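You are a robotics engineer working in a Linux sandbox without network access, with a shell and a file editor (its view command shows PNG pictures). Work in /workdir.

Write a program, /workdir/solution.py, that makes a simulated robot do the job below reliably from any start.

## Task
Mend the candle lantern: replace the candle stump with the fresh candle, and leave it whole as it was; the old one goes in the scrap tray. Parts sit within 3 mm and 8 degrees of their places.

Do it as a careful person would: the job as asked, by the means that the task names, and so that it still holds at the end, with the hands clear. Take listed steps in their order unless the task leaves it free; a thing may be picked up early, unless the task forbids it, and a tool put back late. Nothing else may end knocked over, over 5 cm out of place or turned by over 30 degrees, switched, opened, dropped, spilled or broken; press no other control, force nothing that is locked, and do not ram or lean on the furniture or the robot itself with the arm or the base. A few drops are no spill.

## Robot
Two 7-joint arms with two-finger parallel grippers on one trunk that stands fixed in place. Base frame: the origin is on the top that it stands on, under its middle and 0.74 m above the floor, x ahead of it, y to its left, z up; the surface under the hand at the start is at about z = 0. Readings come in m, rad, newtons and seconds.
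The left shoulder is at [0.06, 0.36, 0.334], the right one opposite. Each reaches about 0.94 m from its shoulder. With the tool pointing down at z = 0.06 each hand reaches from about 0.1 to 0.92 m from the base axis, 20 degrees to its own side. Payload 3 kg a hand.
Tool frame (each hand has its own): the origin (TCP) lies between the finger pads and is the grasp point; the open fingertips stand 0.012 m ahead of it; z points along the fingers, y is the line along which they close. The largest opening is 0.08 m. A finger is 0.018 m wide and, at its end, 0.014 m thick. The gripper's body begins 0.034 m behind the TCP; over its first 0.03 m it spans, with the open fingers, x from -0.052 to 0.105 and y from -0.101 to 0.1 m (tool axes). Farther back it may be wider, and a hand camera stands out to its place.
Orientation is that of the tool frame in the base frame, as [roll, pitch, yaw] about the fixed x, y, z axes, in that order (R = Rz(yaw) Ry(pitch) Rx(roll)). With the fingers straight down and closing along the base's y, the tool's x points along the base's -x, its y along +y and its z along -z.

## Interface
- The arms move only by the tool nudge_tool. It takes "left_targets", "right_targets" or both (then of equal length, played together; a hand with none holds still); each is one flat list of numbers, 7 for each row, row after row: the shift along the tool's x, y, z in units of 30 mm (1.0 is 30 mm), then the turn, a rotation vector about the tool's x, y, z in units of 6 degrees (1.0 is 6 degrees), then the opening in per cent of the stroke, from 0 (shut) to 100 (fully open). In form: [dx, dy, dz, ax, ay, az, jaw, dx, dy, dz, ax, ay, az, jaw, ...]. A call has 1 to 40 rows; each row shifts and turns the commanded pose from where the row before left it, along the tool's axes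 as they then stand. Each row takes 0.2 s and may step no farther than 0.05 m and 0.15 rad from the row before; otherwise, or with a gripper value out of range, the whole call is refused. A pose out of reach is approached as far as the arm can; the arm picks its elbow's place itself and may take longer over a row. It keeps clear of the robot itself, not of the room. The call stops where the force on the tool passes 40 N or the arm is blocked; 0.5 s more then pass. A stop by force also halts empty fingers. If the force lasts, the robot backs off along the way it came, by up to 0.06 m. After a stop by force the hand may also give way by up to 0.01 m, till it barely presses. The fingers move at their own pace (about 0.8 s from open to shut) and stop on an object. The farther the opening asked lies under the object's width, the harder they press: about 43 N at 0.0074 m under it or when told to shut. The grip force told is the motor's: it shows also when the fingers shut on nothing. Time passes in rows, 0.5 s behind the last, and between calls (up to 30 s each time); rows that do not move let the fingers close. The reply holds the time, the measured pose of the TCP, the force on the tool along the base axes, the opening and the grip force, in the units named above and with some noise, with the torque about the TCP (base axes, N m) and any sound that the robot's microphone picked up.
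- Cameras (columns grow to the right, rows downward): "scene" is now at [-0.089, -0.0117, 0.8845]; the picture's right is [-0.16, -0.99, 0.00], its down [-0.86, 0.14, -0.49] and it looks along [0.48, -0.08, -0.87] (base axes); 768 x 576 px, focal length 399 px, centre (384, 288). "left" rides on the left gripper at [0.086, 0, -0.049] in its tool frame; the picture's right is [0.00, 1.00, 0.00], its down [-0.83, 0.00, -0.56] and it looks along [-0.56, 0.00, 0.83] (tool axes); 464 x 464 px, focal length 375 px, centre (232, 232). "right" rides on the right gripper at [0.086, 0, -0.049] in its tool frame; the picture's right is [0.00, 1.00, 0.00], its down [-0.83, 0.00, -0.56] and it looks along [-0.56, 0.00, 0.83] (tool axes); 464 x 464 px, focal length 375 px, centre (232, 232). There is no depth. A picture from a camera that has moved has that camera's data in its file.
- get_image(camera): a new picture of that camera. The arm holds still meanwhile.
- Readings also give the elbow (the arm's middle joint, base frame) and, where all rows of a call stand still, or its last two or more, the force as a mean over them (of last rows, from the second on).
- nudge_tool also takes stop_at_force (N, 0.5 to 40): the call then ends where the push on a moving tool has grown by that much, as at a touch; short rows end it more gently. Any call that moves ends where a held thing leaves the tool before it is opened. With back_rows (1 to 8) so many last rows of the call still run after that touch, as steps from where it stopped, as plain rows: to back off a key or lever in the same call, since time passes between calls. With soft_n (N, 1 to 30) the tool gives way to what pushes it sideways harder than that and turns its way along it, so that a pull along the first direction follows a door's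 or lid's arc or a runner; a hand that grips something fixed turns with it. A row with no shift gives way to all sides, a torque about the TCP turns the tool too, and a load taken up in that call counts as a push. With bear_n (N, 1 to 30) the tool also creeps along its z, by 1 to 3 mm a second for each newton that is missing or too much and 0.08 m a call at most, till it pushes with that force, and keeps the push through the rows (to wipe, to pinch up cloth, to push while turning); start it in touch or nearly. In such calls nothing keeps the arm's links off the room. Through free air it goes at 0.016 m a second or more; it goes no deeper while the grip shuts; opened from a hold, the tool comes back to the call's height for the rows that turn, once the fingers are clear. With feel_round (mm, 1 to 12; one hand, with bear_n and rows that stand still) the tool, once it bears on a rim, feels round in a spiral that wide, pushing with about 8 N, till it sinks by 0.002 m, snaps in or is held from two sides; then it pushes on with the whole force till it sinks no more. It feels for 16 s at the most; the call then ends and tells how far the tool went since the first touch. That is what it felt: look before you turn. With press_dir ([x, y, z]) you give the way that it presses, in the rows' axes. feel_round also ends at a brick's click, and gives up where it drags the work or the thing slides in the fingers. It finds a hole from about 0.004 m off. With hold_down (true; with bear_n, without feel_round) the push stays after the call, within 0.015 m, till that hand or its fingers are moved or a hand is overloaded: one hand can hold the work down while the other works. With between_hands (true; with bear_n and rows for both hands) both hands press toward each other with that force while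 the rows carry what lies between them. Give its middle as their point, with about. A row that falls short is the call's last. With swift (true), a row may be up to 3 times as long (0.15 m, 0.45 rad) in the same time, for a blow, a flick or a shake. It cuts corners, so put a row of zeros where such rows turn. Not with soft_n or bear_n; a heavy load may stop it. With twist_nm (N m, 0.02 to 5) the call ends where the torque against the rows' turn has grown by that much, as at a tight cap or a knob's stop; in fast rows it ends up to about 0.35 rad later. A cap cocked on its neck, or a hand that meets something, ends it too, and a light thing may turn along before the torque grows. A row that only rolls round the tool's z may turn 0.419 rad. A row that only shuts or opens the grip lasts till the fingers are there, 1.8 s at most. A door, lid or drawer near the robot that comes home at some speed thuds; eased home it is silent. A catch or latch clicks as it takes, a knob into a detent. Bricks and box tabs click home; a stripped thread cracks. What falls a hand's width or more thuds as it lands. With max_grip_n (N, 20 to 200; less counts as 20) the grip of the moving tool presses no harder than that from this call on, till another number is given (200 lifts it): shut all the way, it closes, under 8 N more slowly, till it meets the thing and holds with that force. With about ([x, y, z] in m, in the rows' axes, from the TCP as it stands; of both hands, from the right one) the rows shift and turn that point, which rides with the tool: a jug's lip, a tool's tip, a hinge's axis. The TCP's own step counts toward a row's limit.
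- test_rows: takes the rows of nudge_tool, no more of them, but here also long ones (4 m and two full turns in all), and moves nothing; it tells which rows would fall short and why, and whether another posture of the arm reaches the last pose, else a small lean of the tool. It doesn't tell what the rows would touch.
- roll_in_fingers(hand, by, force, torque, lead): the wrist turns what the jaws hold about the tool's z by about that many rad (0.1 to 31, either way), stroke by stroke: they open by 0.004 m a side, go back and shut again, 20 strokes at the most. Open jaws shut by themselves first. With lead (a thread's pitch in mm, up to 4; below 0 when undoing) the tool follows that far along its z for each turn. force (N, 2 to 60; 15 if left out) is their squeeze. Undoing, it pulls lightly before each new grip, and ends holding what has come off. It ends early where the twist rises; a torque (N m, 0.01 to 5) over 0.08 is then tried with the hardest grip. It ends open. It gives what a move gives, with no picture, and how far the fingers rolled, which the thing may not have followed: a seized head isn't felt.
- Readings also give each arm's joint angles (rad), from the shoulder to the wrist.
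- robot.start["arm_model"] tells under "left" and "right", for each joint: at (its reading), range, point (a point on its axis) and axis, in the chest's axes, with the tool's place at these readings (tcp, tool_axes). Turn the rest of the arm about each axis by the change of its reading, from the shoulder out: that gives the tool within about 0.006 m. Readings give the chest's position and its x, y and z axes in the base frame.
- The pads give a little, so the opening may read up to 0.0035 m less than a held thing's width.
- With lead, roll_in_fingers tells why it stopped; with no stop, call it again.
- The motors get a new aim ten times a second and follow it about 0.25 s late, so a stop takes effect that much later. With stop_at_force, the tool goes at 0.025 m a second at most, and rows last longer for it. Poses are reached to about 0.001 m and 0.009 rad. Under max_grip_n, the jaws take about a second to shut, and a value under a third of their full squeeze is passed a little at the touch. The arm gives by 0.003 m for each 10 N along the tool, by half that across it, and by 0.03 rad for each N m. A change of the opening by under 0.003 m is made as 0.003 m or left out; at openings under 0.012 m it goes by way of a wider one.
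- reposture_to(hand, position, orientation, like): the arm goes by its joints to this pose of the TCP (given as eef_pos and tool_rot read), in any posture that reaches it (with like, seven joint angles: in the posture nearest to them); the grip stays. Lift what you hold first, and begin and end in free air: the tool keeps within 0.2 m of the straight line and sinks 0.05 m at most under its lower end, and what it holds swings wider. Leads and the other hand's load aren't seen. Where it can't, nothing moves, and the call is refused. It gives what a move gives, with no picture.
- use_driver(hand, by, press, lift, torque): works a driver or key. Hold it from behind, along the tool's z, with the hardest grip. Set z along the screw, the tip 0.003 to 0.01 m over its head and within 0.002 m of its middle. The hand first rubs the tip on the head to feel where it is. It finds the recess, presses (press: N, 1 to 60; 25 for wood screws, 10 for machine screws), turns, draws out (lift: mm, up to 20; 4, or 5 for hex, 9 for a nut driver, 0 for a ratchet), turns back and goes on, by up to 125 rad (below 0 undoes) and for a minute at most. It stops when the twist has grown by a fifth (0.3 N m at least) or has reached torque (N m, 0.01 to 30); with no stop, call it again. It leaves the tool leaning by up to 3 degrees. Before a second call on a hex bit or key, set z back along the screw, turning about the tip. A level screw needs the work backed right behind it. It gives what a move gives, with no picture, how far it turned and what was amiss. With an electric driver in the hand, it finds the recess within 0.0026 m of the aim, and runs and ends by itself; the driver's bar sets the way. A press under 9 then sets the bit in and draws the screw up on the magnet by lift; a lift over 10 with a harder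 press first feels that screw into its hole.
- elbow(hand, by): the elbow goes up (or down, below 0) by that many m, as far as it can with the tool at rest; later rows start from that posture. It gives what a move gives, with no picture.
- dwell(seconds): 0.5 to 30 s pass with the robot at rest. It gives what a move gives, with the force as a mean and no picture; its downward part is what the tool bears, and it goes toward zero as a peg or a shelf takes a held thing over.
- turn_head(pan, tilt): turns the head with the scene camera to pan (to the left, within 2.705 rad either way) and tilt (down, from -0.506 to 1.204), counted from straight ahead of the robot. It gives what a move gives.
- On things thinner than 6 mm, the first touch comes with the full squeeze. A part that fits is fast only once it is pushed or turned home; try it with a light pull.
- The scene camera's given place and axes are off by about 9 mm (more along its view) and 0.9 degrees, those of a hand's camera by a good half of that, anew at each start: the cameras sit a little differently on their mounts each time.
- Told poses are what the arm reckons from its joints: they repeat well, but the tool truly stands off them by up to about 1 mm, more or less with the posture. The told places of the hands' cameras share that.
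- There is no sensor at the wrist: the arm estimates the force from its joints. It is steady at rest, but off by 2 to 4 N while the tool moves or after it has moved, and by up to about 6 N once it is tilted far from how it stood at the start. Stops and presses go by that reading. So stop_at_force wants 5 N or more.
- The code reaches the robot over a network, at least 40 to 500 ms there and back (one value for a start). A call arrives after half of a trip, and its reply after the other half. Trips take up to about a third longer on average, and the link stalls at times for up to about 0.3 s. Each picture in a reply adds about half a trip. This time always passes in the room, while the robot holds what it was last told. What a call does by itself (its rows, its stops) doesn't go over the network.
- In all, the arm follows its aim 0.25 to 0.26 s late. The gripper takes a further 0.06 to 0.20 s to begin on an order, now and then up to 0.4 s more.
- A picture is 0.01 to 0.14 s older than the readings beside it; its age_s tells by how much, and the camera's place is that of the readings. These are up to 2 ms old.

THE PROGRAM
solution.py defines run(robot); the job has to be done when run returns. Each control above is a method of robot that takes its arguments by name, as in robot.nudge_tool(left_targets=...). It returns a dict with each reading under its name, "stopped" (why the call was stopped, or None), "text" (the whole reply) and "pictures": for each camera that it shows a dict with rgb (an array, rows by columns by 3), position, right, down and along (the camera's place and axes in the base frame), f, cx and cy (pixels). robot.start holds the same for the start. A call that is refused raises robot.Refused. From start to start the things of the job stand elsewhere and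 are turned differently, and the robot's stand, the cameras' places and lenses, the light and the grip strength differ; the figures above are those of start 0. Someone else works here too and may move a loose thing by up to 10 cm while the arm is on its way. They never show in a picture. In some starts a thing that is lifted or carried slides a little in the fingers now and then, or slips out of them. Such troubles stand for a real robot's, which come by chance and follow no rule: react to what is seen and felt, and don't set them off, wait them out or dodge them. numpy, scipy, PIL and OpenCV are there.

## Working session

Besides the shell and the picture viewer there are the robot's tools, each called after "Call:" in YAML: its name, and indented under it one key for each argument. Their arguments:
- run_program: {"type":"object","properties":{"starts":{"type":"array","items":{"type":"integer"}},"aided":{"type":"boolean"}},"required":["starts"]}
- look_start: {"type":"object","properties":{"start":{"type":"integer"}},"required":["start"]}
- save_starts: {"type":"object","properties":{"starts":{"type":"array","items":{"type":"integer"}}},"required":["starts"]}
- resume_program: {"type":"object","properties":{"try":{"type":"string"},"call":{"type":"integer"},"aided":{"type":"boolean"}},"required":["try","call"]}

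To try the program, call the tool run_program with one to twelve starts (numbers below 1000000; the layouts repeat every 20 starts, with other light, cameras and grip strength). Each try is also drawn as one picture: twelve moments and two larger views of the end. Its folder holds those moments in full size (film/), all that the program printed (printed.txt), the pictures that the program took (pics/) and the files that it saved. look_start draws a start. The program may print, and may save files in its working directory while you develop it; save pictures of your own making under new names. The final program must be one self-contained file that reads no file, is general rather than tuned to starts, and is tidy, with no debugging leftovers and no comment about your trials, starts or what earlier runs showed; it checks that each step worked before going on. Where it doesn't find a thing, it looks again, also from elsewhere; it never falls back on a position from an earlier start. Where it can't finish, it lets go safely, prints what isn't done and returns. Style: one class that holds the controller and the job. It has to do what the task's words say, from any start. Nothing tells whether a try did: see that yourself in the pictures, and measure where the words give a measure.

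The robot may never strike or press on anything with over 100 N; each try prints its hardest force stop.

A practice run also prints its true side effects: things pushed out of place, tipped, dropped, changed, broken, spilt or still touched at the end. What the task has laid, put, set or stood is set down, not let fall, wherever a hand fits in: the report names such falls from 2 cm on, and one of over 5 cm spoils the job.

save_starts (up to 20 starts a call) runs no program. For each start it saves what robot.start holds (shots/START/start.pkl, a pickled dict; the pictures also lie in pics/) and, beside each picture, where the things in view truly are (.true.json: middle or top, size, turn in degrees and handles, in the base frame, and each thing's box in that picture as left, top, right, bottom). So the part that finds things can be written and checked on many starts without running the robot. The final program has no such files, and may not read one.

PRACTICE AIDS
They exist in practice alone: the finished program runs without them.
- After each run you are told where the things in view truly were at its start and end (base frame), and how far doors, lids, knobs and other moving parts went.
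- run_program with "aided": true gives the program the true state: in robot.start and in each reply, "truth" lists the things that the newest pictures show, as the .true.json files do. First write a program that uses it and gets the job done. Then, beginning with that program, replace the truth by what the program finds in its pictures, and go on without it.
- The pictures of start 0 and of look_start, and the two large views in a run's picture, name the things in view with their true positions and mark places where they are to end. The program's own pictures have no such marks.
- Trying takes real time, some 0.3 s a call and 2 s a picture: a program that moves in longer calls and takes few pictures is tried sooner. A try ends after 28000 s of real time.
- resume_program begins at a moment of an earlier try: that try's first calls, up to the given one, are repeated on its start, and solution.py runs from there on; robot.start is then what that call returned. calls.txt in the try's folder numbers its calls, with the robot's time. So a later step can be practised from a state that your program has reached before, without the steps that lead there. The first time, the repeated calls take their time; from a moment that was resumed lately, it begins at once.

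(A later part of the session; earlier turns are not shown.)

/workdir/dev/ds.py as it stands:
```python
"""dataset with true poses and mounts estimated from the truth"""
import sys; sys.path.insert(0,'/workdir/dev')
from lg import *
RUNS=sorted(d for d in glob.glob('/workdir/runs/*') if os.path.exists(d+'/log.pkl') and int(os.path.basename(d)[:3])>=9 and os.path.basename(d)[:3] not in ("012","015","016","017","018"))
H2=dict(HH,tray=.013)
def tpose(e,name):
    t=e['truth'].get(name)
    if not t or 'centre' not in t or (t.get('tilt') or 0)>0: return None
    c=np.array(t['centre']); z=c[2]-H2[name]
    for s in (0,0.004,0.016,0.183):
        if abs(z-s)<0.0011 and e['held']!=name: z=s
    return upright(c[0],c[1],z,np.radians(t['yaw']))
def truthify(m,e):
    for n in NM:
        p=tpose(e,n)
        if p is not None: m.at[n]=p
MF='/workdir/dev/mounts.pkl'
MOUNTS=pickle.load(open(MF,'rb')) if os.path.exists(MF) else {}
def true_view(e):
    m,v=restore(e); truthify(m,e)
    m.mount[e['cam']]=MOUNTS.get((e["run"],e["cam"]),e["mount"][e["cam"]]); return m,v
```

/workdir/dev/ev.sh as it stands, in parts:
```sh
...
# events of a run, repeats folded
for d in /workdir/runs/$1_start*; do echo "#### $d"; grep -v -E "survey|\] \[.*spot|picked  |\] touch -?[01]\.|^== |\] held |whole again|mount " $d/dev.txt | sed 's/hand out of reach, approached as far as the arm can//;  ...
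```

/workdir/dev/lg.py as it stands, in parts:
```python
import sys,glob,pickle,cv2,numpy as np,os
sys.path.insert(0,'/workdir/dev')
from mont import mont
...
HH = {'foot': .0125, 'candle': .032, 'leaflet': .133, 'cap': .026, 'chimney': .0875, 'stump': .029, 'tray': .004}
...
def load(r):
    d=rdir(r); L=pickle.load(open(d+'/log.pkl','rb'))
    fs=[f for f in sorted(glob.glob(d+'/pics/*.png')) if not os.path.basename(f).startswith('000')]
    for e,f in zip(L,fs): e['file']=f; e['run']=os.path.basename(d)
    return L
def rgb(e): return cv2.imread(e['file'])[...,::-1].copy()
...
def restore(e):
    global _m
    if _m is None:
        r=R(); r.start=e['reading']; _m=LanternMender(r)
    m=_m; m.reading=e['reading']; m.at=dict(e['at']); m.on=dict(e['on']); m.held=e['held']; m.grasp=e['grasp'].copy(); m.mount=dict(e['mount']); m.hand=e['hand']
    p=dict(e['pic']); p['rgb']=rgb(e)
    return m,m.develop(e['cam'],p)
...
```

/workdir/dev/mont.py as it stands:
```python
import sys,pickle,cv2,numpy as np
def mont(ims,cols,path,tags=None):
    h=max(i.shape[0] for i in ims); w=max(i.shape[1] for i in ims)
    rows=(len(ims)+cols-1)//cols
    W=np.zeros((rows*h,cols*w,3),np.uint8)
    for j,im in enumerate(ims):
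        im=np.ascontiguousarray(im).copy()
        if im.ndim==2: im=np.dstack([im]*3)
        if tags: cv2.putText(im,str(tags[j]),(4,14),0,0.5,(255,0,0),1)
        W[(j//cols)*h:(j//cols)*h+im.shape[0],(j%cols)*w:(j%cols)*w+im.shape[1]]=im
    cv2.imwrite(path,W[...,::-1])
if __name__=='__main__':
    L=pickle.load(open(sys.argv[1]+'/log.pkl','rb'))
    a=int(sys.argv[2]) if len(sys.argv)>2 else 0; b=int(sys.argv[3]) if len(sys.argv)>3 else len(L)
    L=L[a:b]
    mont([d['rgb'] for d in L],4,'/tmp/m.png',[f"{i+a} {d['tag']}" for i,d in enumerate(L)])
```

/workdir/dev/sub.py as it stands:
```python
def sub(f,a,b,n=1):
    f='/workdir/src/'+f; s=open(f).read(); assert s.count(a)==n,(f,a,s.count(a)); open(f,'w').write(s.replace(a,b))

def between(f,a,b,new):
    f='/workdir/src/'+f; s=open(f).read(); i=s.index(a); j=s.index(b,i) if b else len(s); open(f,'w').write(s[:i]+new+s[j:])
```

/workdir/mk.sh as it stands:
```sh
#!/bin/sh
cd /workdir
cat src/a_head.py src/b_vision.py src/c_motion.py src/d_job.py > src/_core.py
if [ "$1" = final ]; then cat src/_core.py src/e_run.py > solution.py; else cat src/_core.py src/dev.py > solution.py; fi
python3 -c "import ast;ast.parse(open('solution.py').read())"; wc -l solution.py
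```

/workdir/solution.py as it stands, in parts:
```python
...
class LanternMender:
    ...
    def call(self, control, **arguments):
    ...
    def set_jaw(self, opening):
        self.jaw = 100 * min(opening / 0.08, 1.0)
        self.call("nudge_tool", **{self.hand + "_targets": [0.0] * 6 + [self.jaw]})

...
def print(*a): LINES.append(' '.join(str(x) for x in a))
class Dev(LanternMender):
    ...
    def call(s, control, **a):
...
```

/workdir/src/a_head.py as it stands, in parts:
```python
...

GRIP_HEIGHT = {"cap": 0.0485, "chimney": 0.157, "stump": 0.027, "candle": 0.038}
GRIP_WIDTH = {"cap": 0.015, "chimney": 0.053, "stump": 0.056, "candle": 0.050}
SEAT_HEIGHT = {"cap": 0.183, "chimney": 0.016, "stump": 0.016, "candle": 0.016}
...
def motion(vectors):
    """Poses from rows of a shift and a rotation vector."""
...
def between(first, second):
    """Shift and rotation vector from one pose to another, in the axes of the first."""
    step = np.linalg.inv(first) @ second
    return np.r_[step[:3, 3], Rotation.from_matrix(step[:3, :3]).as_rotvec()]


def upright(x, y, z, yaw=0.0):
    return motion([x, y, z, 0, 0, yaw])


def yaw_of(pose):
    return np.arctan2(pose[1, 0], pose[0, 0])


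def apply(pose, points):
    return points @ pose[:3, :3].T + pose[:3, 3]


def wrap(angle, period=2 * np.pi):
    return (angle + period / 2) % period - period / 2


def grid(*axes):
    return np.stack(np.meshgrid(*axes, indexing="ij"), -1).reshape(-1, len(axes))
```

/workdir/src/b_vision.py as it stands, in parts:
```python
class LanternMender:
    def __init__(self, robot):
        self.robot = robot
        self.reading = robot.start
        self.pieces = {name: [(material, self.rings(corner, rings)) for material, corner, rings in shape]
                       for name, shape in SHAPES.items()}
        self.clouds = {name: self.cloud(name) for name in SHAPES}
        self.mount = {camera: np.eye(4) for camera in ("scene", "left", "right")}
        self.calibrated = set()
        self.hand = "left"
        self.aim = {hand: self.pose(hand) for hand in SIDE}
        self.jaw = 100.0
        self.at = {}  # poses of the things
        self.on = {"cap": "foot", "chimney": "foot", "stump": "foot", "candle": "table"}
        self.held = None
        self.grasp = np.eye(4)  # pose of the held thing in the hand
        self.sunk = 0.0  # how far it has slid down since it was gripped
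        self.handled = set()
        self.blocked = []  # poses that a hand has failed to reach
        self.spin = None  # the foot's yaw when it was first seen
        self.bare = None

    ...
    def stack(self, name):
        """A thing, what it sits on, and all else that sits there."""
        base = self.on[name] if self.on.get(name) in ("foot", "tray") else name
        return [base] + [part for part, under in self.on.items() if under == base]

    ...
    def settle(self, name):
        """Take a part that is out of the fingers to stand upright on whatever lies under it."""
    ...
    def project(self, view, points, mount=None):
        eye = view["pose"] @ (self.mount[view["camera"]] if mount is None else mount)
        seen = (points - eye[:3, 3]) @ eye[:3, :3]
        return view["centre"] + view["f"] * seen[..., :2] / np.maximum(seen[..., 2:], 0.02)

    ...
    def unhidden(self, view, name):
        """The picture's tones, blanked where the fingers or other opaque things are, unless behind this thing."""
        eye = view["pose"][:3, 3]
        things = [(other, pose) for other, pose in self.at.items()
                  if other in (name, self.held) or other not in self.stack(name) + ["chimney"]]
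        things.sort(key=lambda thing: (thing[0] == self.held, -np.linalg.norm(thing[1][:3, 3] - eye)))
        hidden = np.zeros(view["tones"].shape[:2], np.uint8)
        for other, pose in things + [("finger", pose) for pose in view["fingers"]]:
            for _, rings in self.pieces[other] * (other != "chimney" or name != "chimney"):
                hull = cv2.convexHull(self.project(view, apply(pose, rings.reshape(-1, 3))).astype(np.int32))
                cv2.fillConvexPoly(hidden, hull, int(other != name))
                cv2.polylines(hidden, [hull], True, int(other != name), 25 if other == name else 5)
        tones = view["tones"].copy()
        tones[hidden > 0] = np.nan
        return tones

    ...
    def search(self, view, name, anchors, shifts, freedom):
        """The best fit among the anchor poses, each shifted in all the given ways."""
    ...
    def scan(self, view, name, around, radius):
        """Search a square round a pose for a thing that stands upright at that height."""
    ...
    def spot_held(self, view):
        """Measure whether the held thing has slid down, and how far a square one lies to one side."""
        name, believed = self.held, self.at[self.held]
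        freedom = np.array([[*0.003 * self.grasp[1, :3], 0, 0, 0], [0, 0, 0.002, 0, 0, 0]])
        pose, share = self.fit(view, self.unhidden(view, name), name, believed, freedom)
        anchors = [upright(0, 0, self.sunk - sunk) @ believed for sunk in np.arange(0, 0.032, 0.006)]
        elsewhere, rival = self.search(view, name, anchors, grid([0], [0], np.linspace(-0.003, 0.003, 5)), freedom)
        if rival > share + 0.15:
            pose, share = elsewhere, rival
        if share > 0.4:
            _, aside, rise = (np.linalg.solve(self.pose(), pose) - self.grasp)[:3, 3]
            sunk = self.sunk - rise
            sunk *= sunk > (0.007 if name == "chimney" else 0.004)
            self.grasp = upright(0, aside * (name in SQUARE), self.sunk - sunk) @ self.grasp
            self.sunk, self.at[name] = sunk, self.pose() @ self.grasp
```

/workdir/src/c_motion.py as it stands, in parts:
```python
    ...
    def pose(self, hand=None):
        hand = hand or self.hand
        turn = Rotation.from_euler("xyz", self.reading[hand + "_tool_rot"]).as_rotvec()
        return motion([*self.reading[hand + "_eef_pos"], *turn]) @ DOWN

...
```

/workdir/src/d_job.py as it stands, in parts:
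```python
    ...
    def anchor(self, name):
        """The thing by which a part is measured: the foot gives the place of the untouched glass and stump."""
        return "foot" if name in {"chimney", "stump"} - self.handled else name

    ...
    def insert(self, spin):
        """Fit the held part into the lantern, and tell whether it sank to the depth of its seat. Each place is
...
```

View /tmp/m.png

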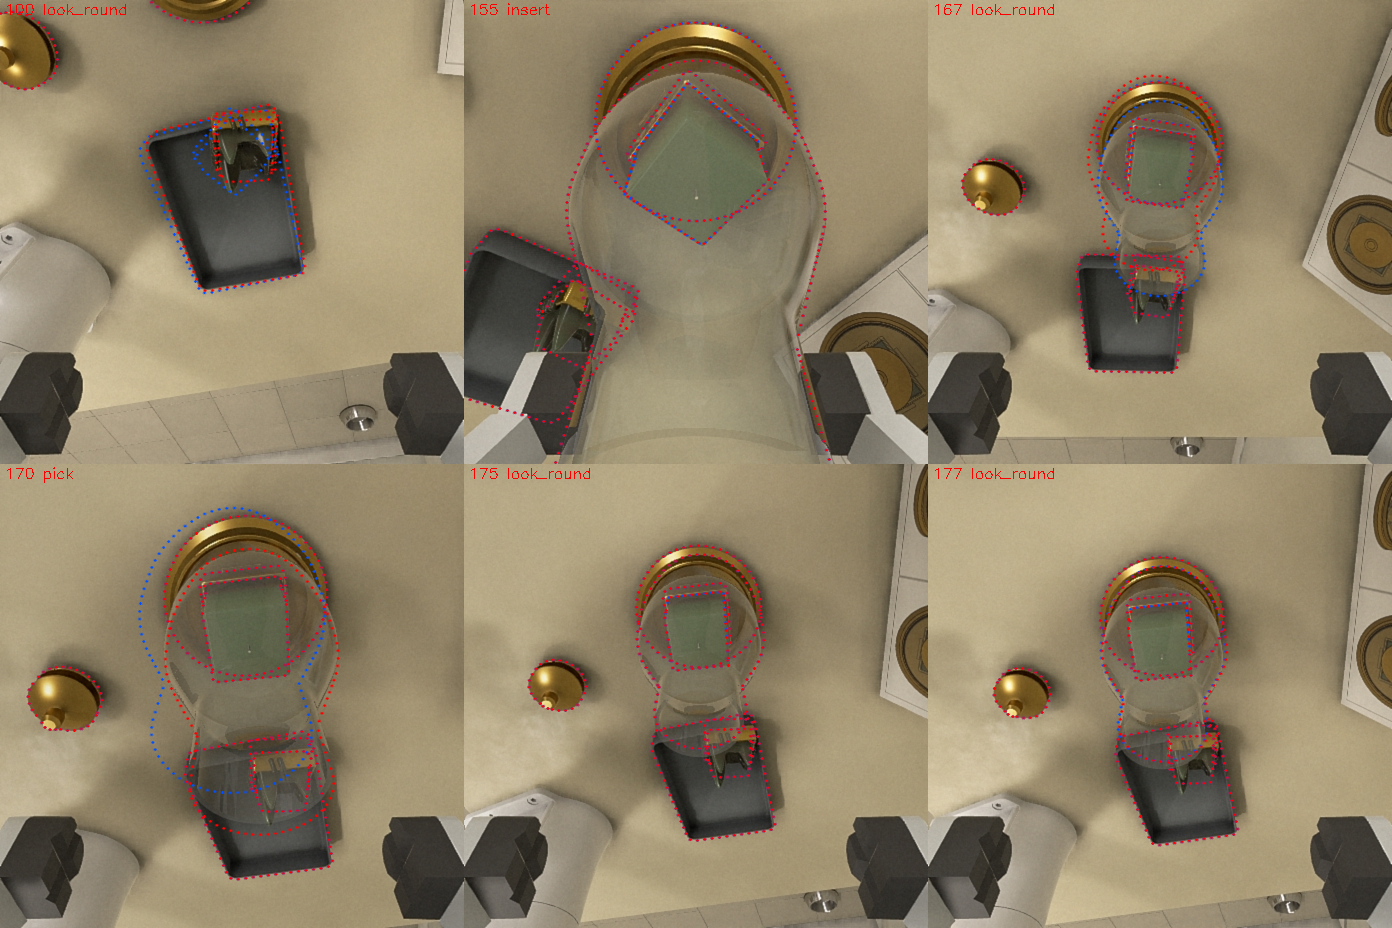

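```bash
cd /workdir; cat > /tmp/v.py <<'EOF'
import sys; sys.path.insert(0,'/workdir/dev')
from lg import *
ims=[];lab=[]
for run,ns in (('runs/019_start112',(89,94)),('runs/019_start109',None),('runs/019_start107',None)):
    L=load(run)
    es=[e for e in L if e['held']=='stump'][:1]
    i=L.index(es[0]) if False else [k for k,e in enumerate(L) if e is es[0]][0]
    for e in (L[i-1],L[i]):
        ims.append(rgb(e)[130:464,30:434]); lab.append(run[-3:]+' '+str(e['n']))
mont(ims,2,'/tmp/m.png',lab)
EOF
timeout 100 python3 /tmp/v.py; grep -h -B0 "left the tool" runs/01[0-9]_*/dev.txt | cut -c1-90; grep -h "picked.*stump" runs/01[349]_*/dev.txt | awk '{print $6}' | tr '\n' ' '
```

```text
   [97] t=151.2 STOP stopped in row 12 (left hand): the held thing left the tool; the comm
--
   [251] t=371.0 STOP stopped in row 1 (left hand): the held thing left the tool; the comm
--
   [101] t=161.7 STOP stopped in row 15 (left hand): the held thing left the tool; the com
--
   [101] t=180.5 STOP stopped in row 8 (right hand): the held thing left the tool; the com
--
   [117] t=233.4 STOP stopped in row 15 (left hand): the held thing left the tool; the com
--
   [135] t=263.2 STOP stopped in row 19 (left hand): the held thing left the tool; the com
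--
   [96] t=151.4 STOP stopped in row 3 (left hand): the held thing left the tool; the comma
--
   [201] t=441.6 STOP stopped in row 17 (right hand): the held thing left the tool; the co
--
   [87] t=161.4 STOP stopped in row 13 (right hand): the held thing left the tool; the com
--
   [90] t=173.7 STOP stopped in row 16 (right hand): the held thing left the tool; the com
--
   [204] t=326.2 STOP stopped in row 5 (right hand): the held thing left the tool; the com
--
   [95] t=185.1 STOP stopped in row 9 (left hand): the held thing left the tool; the comma
--
   [185] t=319.7 STOP stopped in row 1 (left hand): the held thing left the tool; the comm
0.0571 0.0573 0.0572 0.0573 0.0574 gap 0.0572 0.0574 0.0572 0.0573 0.0573 gap 0.0573 0.0571 0.0571 0.0574 0.0574 0.0572 0.057 0.0577 0.0574 0.0573 0.0571 0.0572 0.0571 0.0571 0.0569 0.0571 0.0571 0.0571 0.0571 
```

View /tmp/m.png

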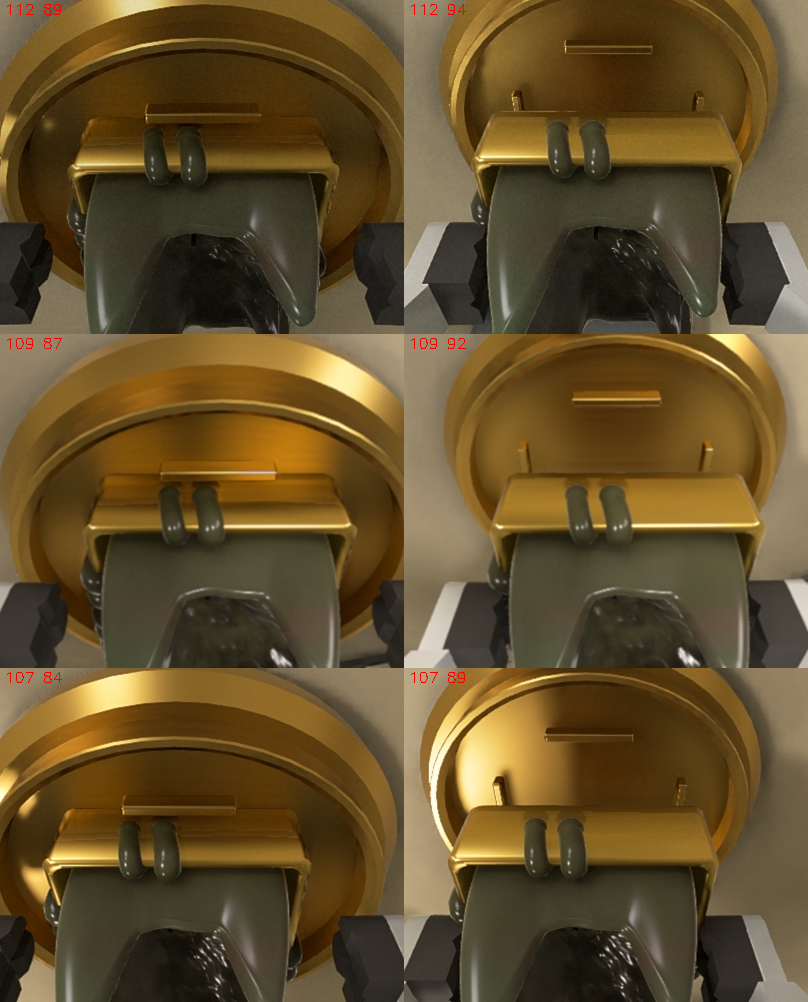

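```bash
cd /workdir; cat > /tmp/e.py <<'EOF'
import sys; sys.path.insert(0,'/workdir/dev')
from sub import *
sub('a_head.py','"stump": 0.027, "candle": 0.038}','"stump": 0.032, "candle": 0.038}')
sub('a_head.py','"stump": 0.056, "candle": 0.050}','"stump": 0.050, "candle": 0.050}')
sub('b_vision.py','''        things = [(other, pose) for other, pose in self.at.items()
                  if other in (name, self.held) or other not in self.stack(name) + ["chimney"]]
''','''        ignored = ["chimney"] + (self.stack(name) if name != "chimney" else [])
        things = [(other, pose) for other, pose in self.at.items() if other in (name, self.held) or other not in ignored]
''')
sub('b_vision.py','(0.007 if name == "chimney" else 0.004)','(0.009 if name == "chimney" else 0.004)')
sub('d_job.py','''        self.held = None
        self.settle(name)
        self.set_jaw''','''        self.held = None
        self.settle(name)
        if (name, onto) == ("chimney", "foot"):
            self.handled.discard(name)
        self.set_jaw''')
sub('d_job.py','"""The thing by which a part is measured: the foot gives the place of the untouched glass and stump."""','"""The thing by which a part is measured: the foot gives the place of the seated glass and stump."""')
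EOF
python3 /tmp/e.py
cat > src/chaos.py <<'EOF'
# practice only: lets go of the held part at chosen places
class Chaos(Dev):
    def __init__(s, robot):
        super().__init__(robot)
        s.rng = np.random.default_rng(int(abs(robot.start['left_eef_pos'][0] * 1e4 + robot.start['right_eef_pos'][1] * 1e4 + robot.start['pictures']['scene']['rgb'][::50, ::50].sum())))
        s.todo = CHAOS(s.rng); s.goal = None; print('   chaos', s.todo)
    def place(s, goal):
        s.goal = goal; return super().place(goal)
    def follow(s, goals, step=0.03, **g):
        for item in s.todo:
            name, goal, ref, lo, hi = item
            if s.held == name and s.goal == goal and len(goals) > 3:
                pts = [a @ motion(between(a, b) * f) for a, b in zip(goals, goals[1:]) for f in (0, .25, .5, .75)]
                if ref == 'foot': d = [np.linalg.norm((p - s.at['foot'])[:2, 3]) for p in pts]
                else: d = [(np.abs(between(s.at['tray'], p)[:2]) - (0.1, 0.065)).max() for p in pts]
                ok = [i for i, x in enumerate(d) if lo < x < hi]
                if ok:
                    i = s.rng.choice(ok); s.todo.remove(item)
                    super().follow(list(goals[:i // 4 + 1]) + [pts[i]], step)
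                    print(f'   [{s.n}] CHAOS drop', item, round(d[i], 3), 'z', s.at[name][2, 3].round(3))
                    s.set_jaw(0.08); s.call('dwell', seconds=1.0); s.lift_to_plain = None
                    s.held = None; s.fell(name) if hasattr(s, 'fell') else s.settle(name)
                    raise RuntimeError(f'the {name} slipped out of the fingers')
        return super().follow(goals, step, **g)
Dev = Chaos
EOF
cat > mkc.sh <<'EOF'
#!/bin/sh
cd /workdir; ./mk.sh >/dev/null; (cat solution.py; echo "CHAOS = lambda rng: $1"; cat src/chaos.py) > /tmp/s.py; mv /tmp/s.py solution.py; python3 -c "import ast;ast.parse(open('solution.py').read())"
EOF
chmod +x mkc.sh; ./mkc.sh "[('stump','tray','foot',0.02,0.085), ('stump','tray','tray',-0.025,0.025), ('candle','foot','foot',0.01,0.085), ('chimney','foot','foot',0.0,0.1)]"
```

```text
(no output)
```

Call:
run_program:
  starts: [114,115,116,117,118,119]
  aided: true

```text
start 114: the program ran to its end; ended at 652 s after 354 calls; force stops 0; side effects: none; picture: runs/020_start114/film.png
truly, at the start (base frame, m): lantern foot middle [0.164, -0.001, 0.013], turned -84.0 degrees; fresh candle middle [0.364, 0.265, 0.032], turned -97.0 degrees; glass chimney middle [0.164, -0.001, 0.104], turned -84.0 degrees; smoke cap middle [0.164, -0.001, 0.209], turned -84.0 degrees; candle stump middle [0.164, -0.001, 0.045], turned -84.0 degrees; scrap tray top [0.31, -0.31, 0.004], turned -90.0 degrees; leaflet middle [0.572, 0.017, 0.133], turned -108.0 degrees
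truly, at the end (base frame, m): lantern foot middle [0.164, -0.001, 0.013], turned -84.0 degrees; fresh candle middle [0.18, 0.043, 0.057], turned -87.0 degrees; glass chimney middle [0.39, 0.49, 0.088], turned 51.0 degrees

start 115: the program ran to its end; ended at 425 s after 236 calls; force stops 0; side effects: none; picture: runs/020_start115/film.png
truly, at the start (base frame, m): lantern foot middle [0.309, -0.167, 0.013], turned -25.0 degrees; fresh candle middle [0.109, 0.17, 0.032], turned 75.0 degrees; glass chimney middle [0.309, -0.167, 0.104], turned -25.0 degrees; smoke cap middle [0.309, -0.167, 0.209], turned -25.0 degrees; candle stump middle [0.309, -0.167, 0.045], turned -25.0 degrees; scrap tray top [0.26, -0.41, 0.004], turned -90.0 degrees; leaflet middle [0.564, -0.235, 0.133], turned -83.0 degrees
truly, at the end (base frame, m): lantern foot middle [0.309, -0.167, 0.013], turned -25.0 degrees; fresh candle middle [0.109, 0.17, 0.032], turned 75.0 degrees; glass chimney middle [0.123, -0.073, 0.048], turned -79.0 degrees; smoke cap middle [0.318, 0.069, 0.026], turned -32.0 degrees; candle stump middle [0.309, -0.167, 0.045], turned -25.0 degrees; scrap tray top [0.26, -0.41, 0.004], turned -90.0 degrees; leaflet middle [0.564, -0.235, 0.133], turned -83.0 degrees

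start 116: the program ran to its end; ended at 728 s after 389 calls; force stops 0; side effects: none; picture: runs/020_start116/film.png
truly, at the start (base frame, m): lantern foot middle [0.253, 0.132, 0.013], turned -114.0 degrees; fresh candle middle [0.332, 0.28, 0.032], turned 78.0 degrees; glass chimney middle [0.253, 0.132, 0.104], turned -114.0 degrees; smoke cap middle [0.253, 0.132, 0.209], turned -114.0 degrees; candle stump middle [0.253, 0.132, 0.045], turned -114.0 degrees; scrap tray top [0.31, -0.26, 0.004], turned -90.0 degrees; leaflet middle [0.613, 0.162, 0.133], turned -81.0 degrees
truly, at the end (base frame, m): lantern foot middle [0.253, 0.132, 0.013], turned -114.0 degrees; fresh candle middle [0.252, 0.131, 0.051], turned 65.0 degrees; glass chimney middle [0.486, 0.152, 0.049], turned 22.0 degrees; smoke cap middle [0.475, -0.104, 0.026], turned -132.0 degrees; candle stump middle [0.302, -0.195, 0.044], turned -162.0 degrees; scrap tray top [0.31, -0.26, 0.004], turned -90.0 degrees

start 117: the program ran to its end; ended at 416 s after 277 calls; force stops 0; side effects: none; picture: runs/020_start117/film.png
truly, at the start (base frame, m): lantern foot middle [0.326, 0.063, 0.013], turned -32.0 degrees; fresh candle middle [0.45, 0.389, 0.032], turned -110.0 degrees; glass chimney middle [0.326, 0.063, 0.104], turned -32.0 degrees; smoke cap middle [0.326, 0.063, 0.209], turned -32.0 degrees; candle stump middle [0.326, 0.063, 0.045], turned -32.0 degrees; scrap tray top [0.31, -0.26, 0.004], turned -90.0 degrees; leaflet middle [0.575, -0.07, 0.133], turned -103.0 degrees
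truly, at the end (base frame, m): lantern foot middle [0.326, 0.063, 0.013], turned -32.0 degrees; glass chimney middle [0.627, 0.253, 0.088], turned -33.0 degrees; smoke cap middle [0.187, -0.066, 0.026], turned -31.0 degrees; candle stump middle [0.336, 0.017, 0.054], turned -39.0 degrees; scrap tray top [0.31, -0.26, 0.004], turned -90.0 degrees

start 118: the program ran to its end; ended at 538 s after 271 calls; force stops 0; side effects: none; picture: runs/020_start118/film.png
truly, at the start (base frame, m): lantern foot middle [0.223, 0.27, 0.013], turned -109.0 degrees; fresh candle middle [0.273, 0.013, 0.032], turned 144.0 degrees; glass chimney middle [0.223, 0.27, 0.104], turned -109.0 degrees; smoke cap middle [0.223, 0.27, 0.209], turned -109.0 degrees; candle stump middle [0.223, 0.27, 0.045], turned -109.0 degrees; scrap tray top [0.31, -0.21, 0.004], turned -90.0 degrees; leaflet middle [0.602, 0.075, 0.133], turned -71.0 degrees
truly, at the end (base frame, m): lantern foot middle [0.223, 0.27, 0.013], turned -109.0 degrees; fresh candle middle [0.273, 0.013, 0.032], turned 144.0 degrees; glass chimney middle [0.52, -0.26, 0.088], turned -109.0 degrees; smoke cap middle [0.161, 0.1, 0.026], turned -109.0 degrees; candle stump middle [0.382, -0.075, 0.039], turned 157.0 degrees; scrap tray top [0.31, -0.211, 0.004], turned -90.0 degrees; leaflet middle [0.602, 0.075, 0.133], turned -71.0 degrees; scrap tray middle [0.31, -0.211, 0.013], turned -90.0 degrees

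start 119: the program ran to its end; ended at 461 s after 250 calls; force stops 0; side effects: none; picture: runs/020_start119/film.png
truly, at the start (base frame, m): lantern foot middle [0.309, 0.109, 0.013], turned -42.0 degrees; fresh candle middle [0.336, 0.259, 0.032], turned -58.0 degrees; glass chimney middle [0.309, 0.109, 0.104], turned -42.0 degrees; smoke cap middle [0.309, 0.109, 0.209], turned -42.0 degrees; candle stump middle [0.309, 0.109, 0.045], turned -42.0 degrees; scrap tray top [0.26, -0.26, 0.004], turned -90.0 degrees; leaflet middle [0.58, 0.061, 0.133], turned -95.0 degrees
truly, at the end (base frame, m): lantern foot middle [0.309, 0.109, 0.013], turned -42.0 degrees; fresh candle middle [0.336, 0.259, 0.032], turned -58.0 degrees; glass chimney middle [0.498, 0.412, 0.088], turned -42.0 degrees; smoke cap middle [0.198, -0.027, 0.026], turned -42.0 degrees; candle stump middle [0.335, 0.025, 0.039], turned -63.0 degrees; scrap tray top [0.26, -0.26, 0.004], turned -90.0 degrees; leaflet middle [0.58, 0.061, 0.133], turned -95.0 degrees
```

```bash
cd /workdir; sed -n '/== chimney/,$p' runs/020_start115/dev.txt | cut -c1-210 | head -16; for s in 114 116 117 118 119; do echo "## $s"; grep -E "CHAOS|TRUE|Bringing|picked.*stump|Stopped|STOP" runs/020_start$s/dev.txt | sed 's/hand \[.*//; s/q \[.*//' | cut -c1-150 | awk '{k=$0; gsub(/[0-9.]+/,"",k); if (c[k]++<2 || $0 ~ /TRUE|CHAOS/) print}' | head -14; done
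```

```text
== chimney -> table call 48 t=113.4 real 76
   [50] ['look_round', 'find'] spot foot True [0.64] err [-0.4 -1.8 -0.5] yaw 25.0 tilt 0.0/0 z=0.319
   [53] ['pick', 'pick'] spot foot True [0.59, 0.59, 0.19, 0.14, 0.16] err [-0.5 -0.8 -0.5] yaw 25.0 tilt 0.0/0 z=0.241
   [56] ['pick', 'pick'] spot foot True [0.66] err [-0.  -1.5 -0.5] yaw 25.0 tilt 0.0/0 z=0.173
   [61] held chimney [0.52, 0.53, 0.48, 0.5, 0.25] d=[0. 0. 0.] err [ 0.2 -1.1  0. ] yaw 25.0 tilt 0.0/0 gap 0.0538
   [61] picked  chimney left gap 0.0538 [  -0.3    0.  -156.9] q [ 0.9  0.2  0.2  2.  -0.   0.9 -0.4]
   [62] t=134.7 STOP stopped in row 9 (left hand): the held thing left the tool; the commanded pose is now the  z 0.2403 gap 0.0
   [62] !!! TRUE SLIDE chimney [ -1.4  -0.  -69.4] -> [ -30.3 -204.  -189.3] yaw -118 tilt 0 105 hand [422.  -27.1 240.3] gap 0.0
   [62] !!! TRUE MOVE cap [328.  12.  26.] -> [318.  69.  26.] yaw -7 tilt 0 0 hand [422.  -27.1 240.3] gap 0.0
   [63] !!! TRUE SLIDE chimney [ -30.3 -204.  -189.3] -> [  36.  -281.7 -192.4] yaw 22 tilt 105 104 hand [422.  -27.3 240.1] gap 0.0
Bringing the chimney to the table: the chimney slipped out of the fingers.
   [65] !!! TRUE MOVE chimney [120. -75.  48.] -> [123. -73.  48.] yaw -19 tilt 104 104 hand [422.1  32.8 320.5] gap 0.0798
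   [66] ['look_round', 'find'] spot chimney True [0.0, 0.49, 0.27, 0.26, 0.53] err [378.3 -70.6  39.5] yaw -11.1 tilt 0.0/104 z=0.321
   [69] ['pick', 'pick'] spot chimney True [0.42, 0.24, 0.41, 0.24, 0.32] err [376.9 -70.   39.5] yaw -11.1 tilt 0.0/104 z=0.224
   [72] ['pick', 'pick'] spot chimney True [0.44, 0.44, 0.32, 0.19, 0.19] err [378.  -64.6  39.5] yaw -11.1 tilt 0.0/104 z=0.156
Bringing the chimney to the table: the fingers closed to 0.0000 m, not on the chimney.
## 114
   [87] picked  stump left gap 0.048 [ -0.3   0.5 -31.9] 
   [88] CHAOS drop ('stump', 'tray', 'foot', 0.02, 0.085) 0.042 z 0.05
   [89] !!! TRUE SLIDE stump [ 0.1 -1.3 -3.7] -> [  0.1  -1.3 -27.8] yaw 0 tilt 0 0 
Bringing the stump to the tray: the stump slipped out of the fingers.
   [105] !!! TRUE MOVE stump [180. -41.  54.] -> [178. -40.  55.] yaw 1 tilt 0 3 
   [109] !!! TRUE MOVE stump [177. -41.  56.] -> [178. -43.  54.] yaw -1 tilt 4 1 
   [112] picked  stump left gap 0.0575 [ -0.2  -0.6 -32.8] 
   [113] CHAOS drop ('stump', 'tray', 'tray', -0.025, 0.025) 0.016 z 0.049
   [114] !!! TRUE SLIDE stump [-3.7 -0.2  5.1] -> [ -3.1 -21.7 -53. ] yaw 3 tilt 1 0 
Bringing the stump to the tray: the stump slipped out of the fingers.
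   [135] picked  stump left gap 0.0471 [ -0.1   0.6 -32. ] 
   [148] !!! TRUE MOVE candle [364. 265.  32.] -> [286. 259.  32.] yaw -1 tilt 0 0 
   [149] !!! TRUE MOVE candle [286. 259.  32.] -> [267. 257.  32.] yaw 0 tilt 0 0 
Bringing the candle to the foot: the candle has moved by 0.098 m.
## 116
   [87] picked  stump right gap 0.0466 [ -0.3  -0.7 -31.9] 
   [88] CHAOS drop ('stump', 'tray', 'foot', 0.02, 0.085) 0.041 z 0.05
   [89] !!! TRUE SLIDE stump [-0.4  0.2 -3.4] -> [  6.8  -0.3 -29.3] yaw 0 tilt 0 14 
Bringing the stump to the tray: the stump slipped out of the fingers.
Bringing the stump to the tray: the left hand was stopped on its way.
Bringing the stump to the tray: the left hand was stopped on its way.
   [200] picked  stump left gap 0.0573 [ -0.1   0.2 -32.7] 
   [201] CHAOS drop ('stump', 'tray', 'tray', -0.025, 0.025) -0.013 z 0.049
   [202] !!! TRUE SLIDE stump [-4.1 -0.4  2.9] -> [ 11.   15.4 -36.2] yaw -7 tilt 12 23 
   [203] !!! TRUE SLIDE stump [ 11.   15.4 -36.2] -> [ 15.   16.5 -37.2] yaw -2 tilt 23 22 
Bringing the stump to the tray: the stump slipped out of the fingers.
   [232] CHAOS drop ('candle', 'foot', 'foot', 0.01, 0.085) 0.036 z 0.05
   [233] !!! TRUE SLIDE candle [-1.2  0.4 -6.1] -> [ -5.5  -0.2 -32.2] yaw 0 tilt 0 7 
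Bringing the candle to the foot: the candle slipped out of the fingers.
## 117
   [90] picked  stump left gap 0.0481 [  0.   -0.4 -31.9] 
   [91] CHAOS drop ('stump', 'tray', 'foot', 0.02, 0.085) 0.047 z 0.05
   [92] !!! TRUE SLIDE stump [-0.2 -1.6 -3.6] -> [ -0.1  -1.6 -27.6] yaw 0 tilt 0 0 
Bringing the stump to the tray: the stump slipped out of the fingers.
## 118
Bringing the cap to the table: the right hand fell 0.106 m short.
Bringing the cap to the table: the right hand fell 0.033 m short.
   [116] picked  stump right gap 0.0479 [  0.2  -0.7 -31.9] 
   [117] CHAOS drop ('stump', 'tray', 'foot', 0.02, 0.085) 0.044 z 0.05
   [118] !!! TRUE SLIDE stump [ 0.2 -1.4 -3. ] -> [  4.9  -2.4 -27.9] yaw 0 tilt 0 10 
Bringing the stump to the tray: the stump slipped out of the fingers.
   [139] picked  stump right gap 0.0574 [  0.1   0.  -32.4] 
   [140] CHAOS drop ('stump', 'tray', 'tray', -0.025, 0.025) 0.023 z 0.05
   [141] !!! TRUE SLIDE stump [ 3.5 -1.3  5. ] -> [ 14.7  -2.5 -42.8] yaw -1 tilt 9 29 
Bringing the stump to the tray: the stump slipped out of the fingers.
Bringing the stump to the tray: lost sight of the stump.
Bringing the stump to the tray: lost sight of the stump.
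Bringing the stump to the tray: the stump has moved by 0.078 m.
Stopped: couldn't bring the stump to the tray.
## 119
   [89] picked  stump left gap 0.047 [ -0.3   0.9 -32.6] 
   [90] CHAOS drop ('stump', 'tray', 'foot', 0.02, 0.085) 0.07 z 0.05
   [91] !!! TRUE SLIDE stump [-1.1  0.5 -3.2] -> [ 18.4   4.8 -43.2] yaw 4 tilt 0 29 
Bringing the stump to the tray: the stump slipped out of the fingers.
Bringing the stump to the tray: the stump needs the other hand.
Bringing the stump to the tray: lost sight of the stump.
Bringing the stump to the tray: lost sight of the stump.
Stopped: couldn't bring the stump to the tray.
```

```bash
cd /workdir; cat > dev/fall.py <<'EOF'
import sys; sys.path.insert(0,'/workdir/dev')
from lg import *
def cases(runs):
    out=[]
    for d in runs:
        L=load(d); seen={}
        for i,e in enumerate(L):
            for n in ('stump','candle','chimney','cap'):
                t=e['truth'].get(n)
                if not t or 'centre' not in t or e['held']==n or e['cam']=='scene': continue
                z=t['centre'][2]-HH[n]
                if t['tilt']<3 and min(abs(z-s) for s in (0,0.004,0.016,0.183))<0.002: continue
                if t['tilt']>60: continue
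                p=m_rel(e,t)
                if not (abs(p[1])<0.06 and -0.03<p[0]<0.12): continue
                key=(n,tuple(np.round(t['centre'],2)),e['where'][0],round(e['reading'][e['hand']+'_eef_pos'][2],1))
                seen[key]=seen.get(key,0)+1
                if seen[key]<=1: out.append((d,i,n))
    return out
def m_rel(e,t):
    m,v=restore(e); return apply(np.linalg.inv(m.pose()),np.array(t['centre']))
if __name__=='__main__':
    C=cases(sorted(glob.glob('runs/020_*'))+['runs/019_start112'])
    pickle.dump(C,open('dev/falls.pkl','wb')); ims=[];lab=[]
    for d,i,n in C:
        e=load(d)[i]; t=e['truth'][n]; print(d,e['n'],n,e['where'][0],t['centre'],t['tilt'],round(e['reading'][e['hand']+'_eef_pos'][2],2))
        m,v=restore(e); u=m.project(v,np.array(t['centre'])).astype(int).clip(90,374)
        if e['where'][0]=='look_round': ims.append(rgb(e)[u[1]-90:u[1]+90,u[0]-90:u[0]+90]); lab.append(f"{d[-3:]} {e['n']} t{t['tilt']}")
    mont(ims,6,'/tmp/m.png',lab)
EOF
timeout 300 python3 dev/fall.py | wc -l
```

```text
24
```

View /tmp/m.png

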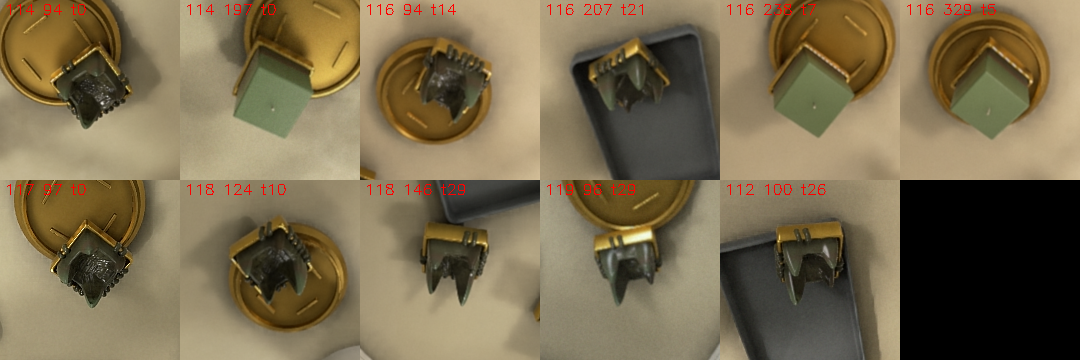

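```bash
cd /workdir; ./mk.sh; cat > dev/fall2.py <<'EOF'
import sys; sys.path.insert(0,'/workdir/dev')
from ds import *
import time
from scipy.optimize import linprog
from multiprocessing import Pool
C=pickle.load(open('dev/falls.pkl','rb'))
def ground(m,xy):
    r=np.linalg.norm(xy-m.at['foot'][:2,3],axis=1)
    foot=np.interp(r,[0.049,0.05,0.0534,0.0535,0.057,0.062,0.0621],[0.018,0.0246,0.0246,0.016,0.016,0.011,0])
    out=(np.abs(apply(np.linalg.inv(m.at['tray']),np.c_[xy,0*r])[:,:2])-(0.1,0.065)).max(1)
    return np.maximum(foot,np.interp(out,[-0.005,-0.004,0,0.0001],[0.004,0.025,0.025,0]))
def rest(m,name,centre,yaw):
    h=HH[name]; base=(m.pieces[name][1 if name=='stump' else 0][1][0][None]*np.linspace(0.1,1,12)[:,None,None]).reshape(-1,3)
    pose=upright(*centre[:2],0,yaw); lean=np.zeros(3); off=np.zeros(2)
    pts=apply(upright(0,0,0,yaw),base)[:,:2]
    g=ground(m,pts+centre[:2])
    c,a,b=linprog([1,0,0],-np.c_[np.ones(len(g)),pts],-g,bounds=[(0,1),(-.55,.55),(-.55,.55)]).x
    return upright(*centre[:2],c)@motion([0,0,0,np.arctan(b),-np.arctan(a),0])@upright(0,0,0,yaw)
def one(c):
    d,i,n=c; e=load(d)[i]; m,v=restore(e); t=e['truth'][n]
    for k in ('foot','tray'):
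        p=tpose(e,k)
        if p is not None: m.at[k]=p
    tc=np.array(t['centre']); rng=np.random.default_rng(i); out=[]
    m.on[n]='rim'; m.at[n]=upright(*tc[:2]+rng.normal(0,0.006,2),0.016,0)
    def rep(p,s): return f"{(apply(p,np.array([0,0,HH[n]]))-tc)*1000} t{np.degrees(np.arccos(min(1,p[2,2]))):2.0f} y{np.degrees(wrap(yaw_of(p)-np.radians(t['yaw']),np.pi/2)):3.0f} s{s:.2f}"
    up,s=m.scan(v,n,m.at[n],0.03); out.append(rep(up,s))
    tile=np.arange(-8,9)*0.002; turns=np.radians(np.arange(-45,45,11.25))
    mid=apply(up,np.array([0,0,HH[n]]))
    leans=[(0,0)]+[(k*np.cos(a),k*np.sin(a)) for k in (0.25,0.48) for a in np.arange(8)*np.pi/4]
    A=[upright(*mid[:2],HH[n]+0.022-0.02*np.hypot(*l))@motion([0,0,0,*l,0])@upright(0,0,-HH[n],y) for l in leans for y in turns]
    t0=time.time(); p,s=m.search(v,n,A,grid(tile,tile,[0]),np.diag([.01,.01,.002,.1,.1,.2])); out.append(rep(p,s))
    tile=np.arange(-2,3)*0.002
    A=[rest(m,n,mid[:2]+(x,y),yaw) for x,y,yaw in grid(np.arange(-3,4)*0.008,np.arange(-3,4)*0.008,turns)]
    p,s=m.search(v,n,A,grid(tile,tile,[0]),np.diag([.01,.01,0,0,0,.2])[[0,1,5]]); out.append(rep(p,s))
    return f"{d[-3:]} {e['n']:3} {n[:3]} z{e['reading'][e['hand']+'_eef_pos'][2]:.2f} t{t['tilt']:2} | "+' | '.join(out)
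if __name__=='__main__':
    np.set_printoptions(formatter={'float':lambda x:f'{x:3.0f}'})
    with Pool(2) as P:
        for r in P.imap(one,C): print(r)
EOF
timeout 550 python3 dev/fall2.py; grep -v "spot" runs/020_start117/dev.txt | sed -n '/CHAOS/,$p' | cut -c1-140 | head -12
```

```text
1057 solution.py
114  94 stu z0.32 t 0 | [ -2  -5  -9] t 0 y -1 s0.67 | [ -2  -2  -5] t 8 y  2 s0.62 | [ -1  -2  -0] t 0 y  1 s0.56
114 101 stu z0.12 t 0 | [ -3  -3  -9] t 0 y -0 s0.40 | [ -3  -1 -10] t 5 y -3 s0.44 | [  1  -4  -0] t 0 y -1 s0.41
114 104 stu z0.05 t 0 | [ -6  -6  -9] t 0 y  1 s0.45 | [  1  -2  -0] t 2 y -2 s0.64 | [  0  -1  -0] t 0 y -0 s0.60
114 197 can z0.32 t 0 | [ -3   2  -9] t 0 y  2 s0.74 | [ -2   0  -4] t 1 y  1 s0.67 | [ -1  -2  -0] t 0 y  1 s0.54
114 204 can z0.13 t 0 | [ -4   1  -9] t 0 y -1 s0.48 | [ -0  -1   1] t 1 y -0 s0.84 | [ -1  -1  -0] t 0 y  0 s0.65
116  94 stu z0.32 t14 | [ -2  -3  -7] t 0 y -8 s0.41 | [ -1   5 -14] t21 y -4 s0.56 | [ -0  -6   2] t 0 y -7 s0.45
116 120 stu z0.12 t14 | [  1   3  -7] t 0 y -0 s0.32 | [  1  -0  -3] t16 y -0 s0.55 | [  0  -1   1] t11 y  1 s0.38
116 192 stu z0.05 t14 | [  4   8  -7] t 0 y  7 s0.46 | [ -4  -0 -13] t36 y -4 s0.61 | [  8  22  -2] t 5 y -4 s0.71
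116 207 stu z0.32 t21 | [  0   3   1] t 0 y 10 s0.38 | [  0  -2  -4] t20 y -1 s0.47 | [  1  -0   1] t20 y -0 s0.42
116 238 can z0.32 t 7 | [ -1   1  -8] t 0 y  1 s0.66 | [ -0  -1  -1] t 4 y  1 s0.76 | [  1   2  -1] t12 y  0 s0.75
116 245 can z0.13 t 7 | [  5   7  -8] t 0 y -0 s0.62 | [  1   0  -0] t 5 y  0 s0.93 | [  1   2  -1] t 9 y  1 s0.92
116 329 can z0.32 t 5 | [  1  -1  -3] t 0 y -1 s0.49 | [  1  -2   1] t 9 y  0 s0.71 | [  2  -2   2] t 5 y  0 s0.58
117  97 stu z0.32 t 0 | [  1  -2  -9] t 0 y -2 s0.63 | [  1   1  -3] t 9 y  0 s0.75 | [  1   2  -0] t 0 y -3 s0.52
118 124 stu z0.32 t10 | [ -2   0  -9] t 0 y  4 s0.43 | [ -5   2 -16] t21 y  7 s0.56 | [ -2  -1  -2] t10 y -1 s0.48
118 131 stu z0.12 t10 | [ -1  -1  -9] t 0 y -0 s0.40 | [ -3   0  -7] t13 y -1 s0.60 | [ -2  -2  -1] t10 y -0 s0.50
118 134 stu z0.05 t10 | [  2  -2  -9] t 0 y -3 s0.36 | [ -4   3  -6] t16 y -3 s0.71 | [ -2  -0  -1] t12 y  1 s0.79
118 146 stu z0.32 t29 | [ -2  -8   6] t 0 y -5 s0.33 | [ -1   0  -3] t34 y -2 s0.56 | [ -0  -0   1] t28 y -1 s0.53
118 153 stu z0.11 t29 | [ -3  -9   6] t 0 y -9 s0.22 | [ -1   0  -1] t31 y -0 s0.58 | [ -1  -0   1] t27 y -1 s0.51
118 207 stu z0.03 t29 | [ 11  -5   6] t 0 y  0 s0.40 | [ -0  -2   3] t28 y -8 s0.71 | [ 12  -8   3] t28 y  0 s0.66
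119  96 stu z0.32 t29 | [ -4   7   6] t 0 y 11 s0.32 | [ -0  -1   0] t32 y -1 s0.59 | [  1  -1   1] t27 y  0 s0.52
119 104 stu z0.36 t29 | [ -8  10   6] t 0 y -7 s0.47 | [ -6   6   3] t25 y -6 s0.57 | [ -6   6   6] t30 y -6 s0.55
119 106 stu z0.11 t29 | [-18  24   6] t 0 y  7 s0.26 | [-10   9  -0] t13 y -7 s0.37 | [ -5   0   1] t24 y -4 s0.44
119 136 stu z0.11 t29 | [ -2   6   6] t 0 y  5 s0.26 | [  1  -1  -1] t32 y -0 s0.53 | [  1  -1   2] t27 y -0 s0.47
112 100 stu z0.32 t26 | [  0   5   0] t 0 y  0 s0.36 | [ -0   0   0] t27 y  7 s0.59 | [ -0   0   1] t29 y  2 s0.58
   [91] CHAOS drop ('stump', 'tray', 'foot', 0.02, 0.085) 0.047 z 0.05
   [92] !!! TRUE SLIDE stump [-0.2 -1.6 -3.6] -> [ -0.1  -1.6 -27.6] yaw 0 tilt 0 0 hand [337.2  16.   81.6] gap 0.08
Bringing the stump to the tray: the stump slipped out of the fingers.
== cap -> table call 101 t=180.1 real 120
   [114] held cap [0.88, 0.88, 0.88, 0.17, 0.19] d=[0. 0. 0.] err [ 1.1 -0.3 -0.2] yaw 32.1 tilt 0.1/0 gap 0.0148
   [114] picked  cap left gap 0.0148 [  0.4   0.  -48.5] q [ 0.7  0.3  0.5  2.6 -0.4  0.4 -1.8]
   [116] held cap [0.89, 0.89, 0.89, 0.2, 0.14] d=[0. 0. 0.] err [ 0.8  0.3 -0.1] yaw 31.1 tilt 0.4/0 gap 0.0151
   [118] touch 0.3 cap err [  0.2   0.3 -24.7] yaw 31.1 tilt 0.4/0 at [187.  -65.5  48.5] xy off [-0.6 -0.2]
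== stump -> tray call 123 t=210.8 real 137
== cap -> table call 125 t=213.3 real 140
   [139] held cap [0.92, 0.92, 0.92, 0.92, 0.2] d=[0. 0. 0.] err [ 0.9 -0.3  0.2] yaw 31.1 tilt 0.0/0 gap 0.0151
   [139] picked  cap left gap 0.0151 [  0.2   0.  -48.4] q [ 0.5  0.3  0.7  2.5 -0.6  0.4  0.4]
```

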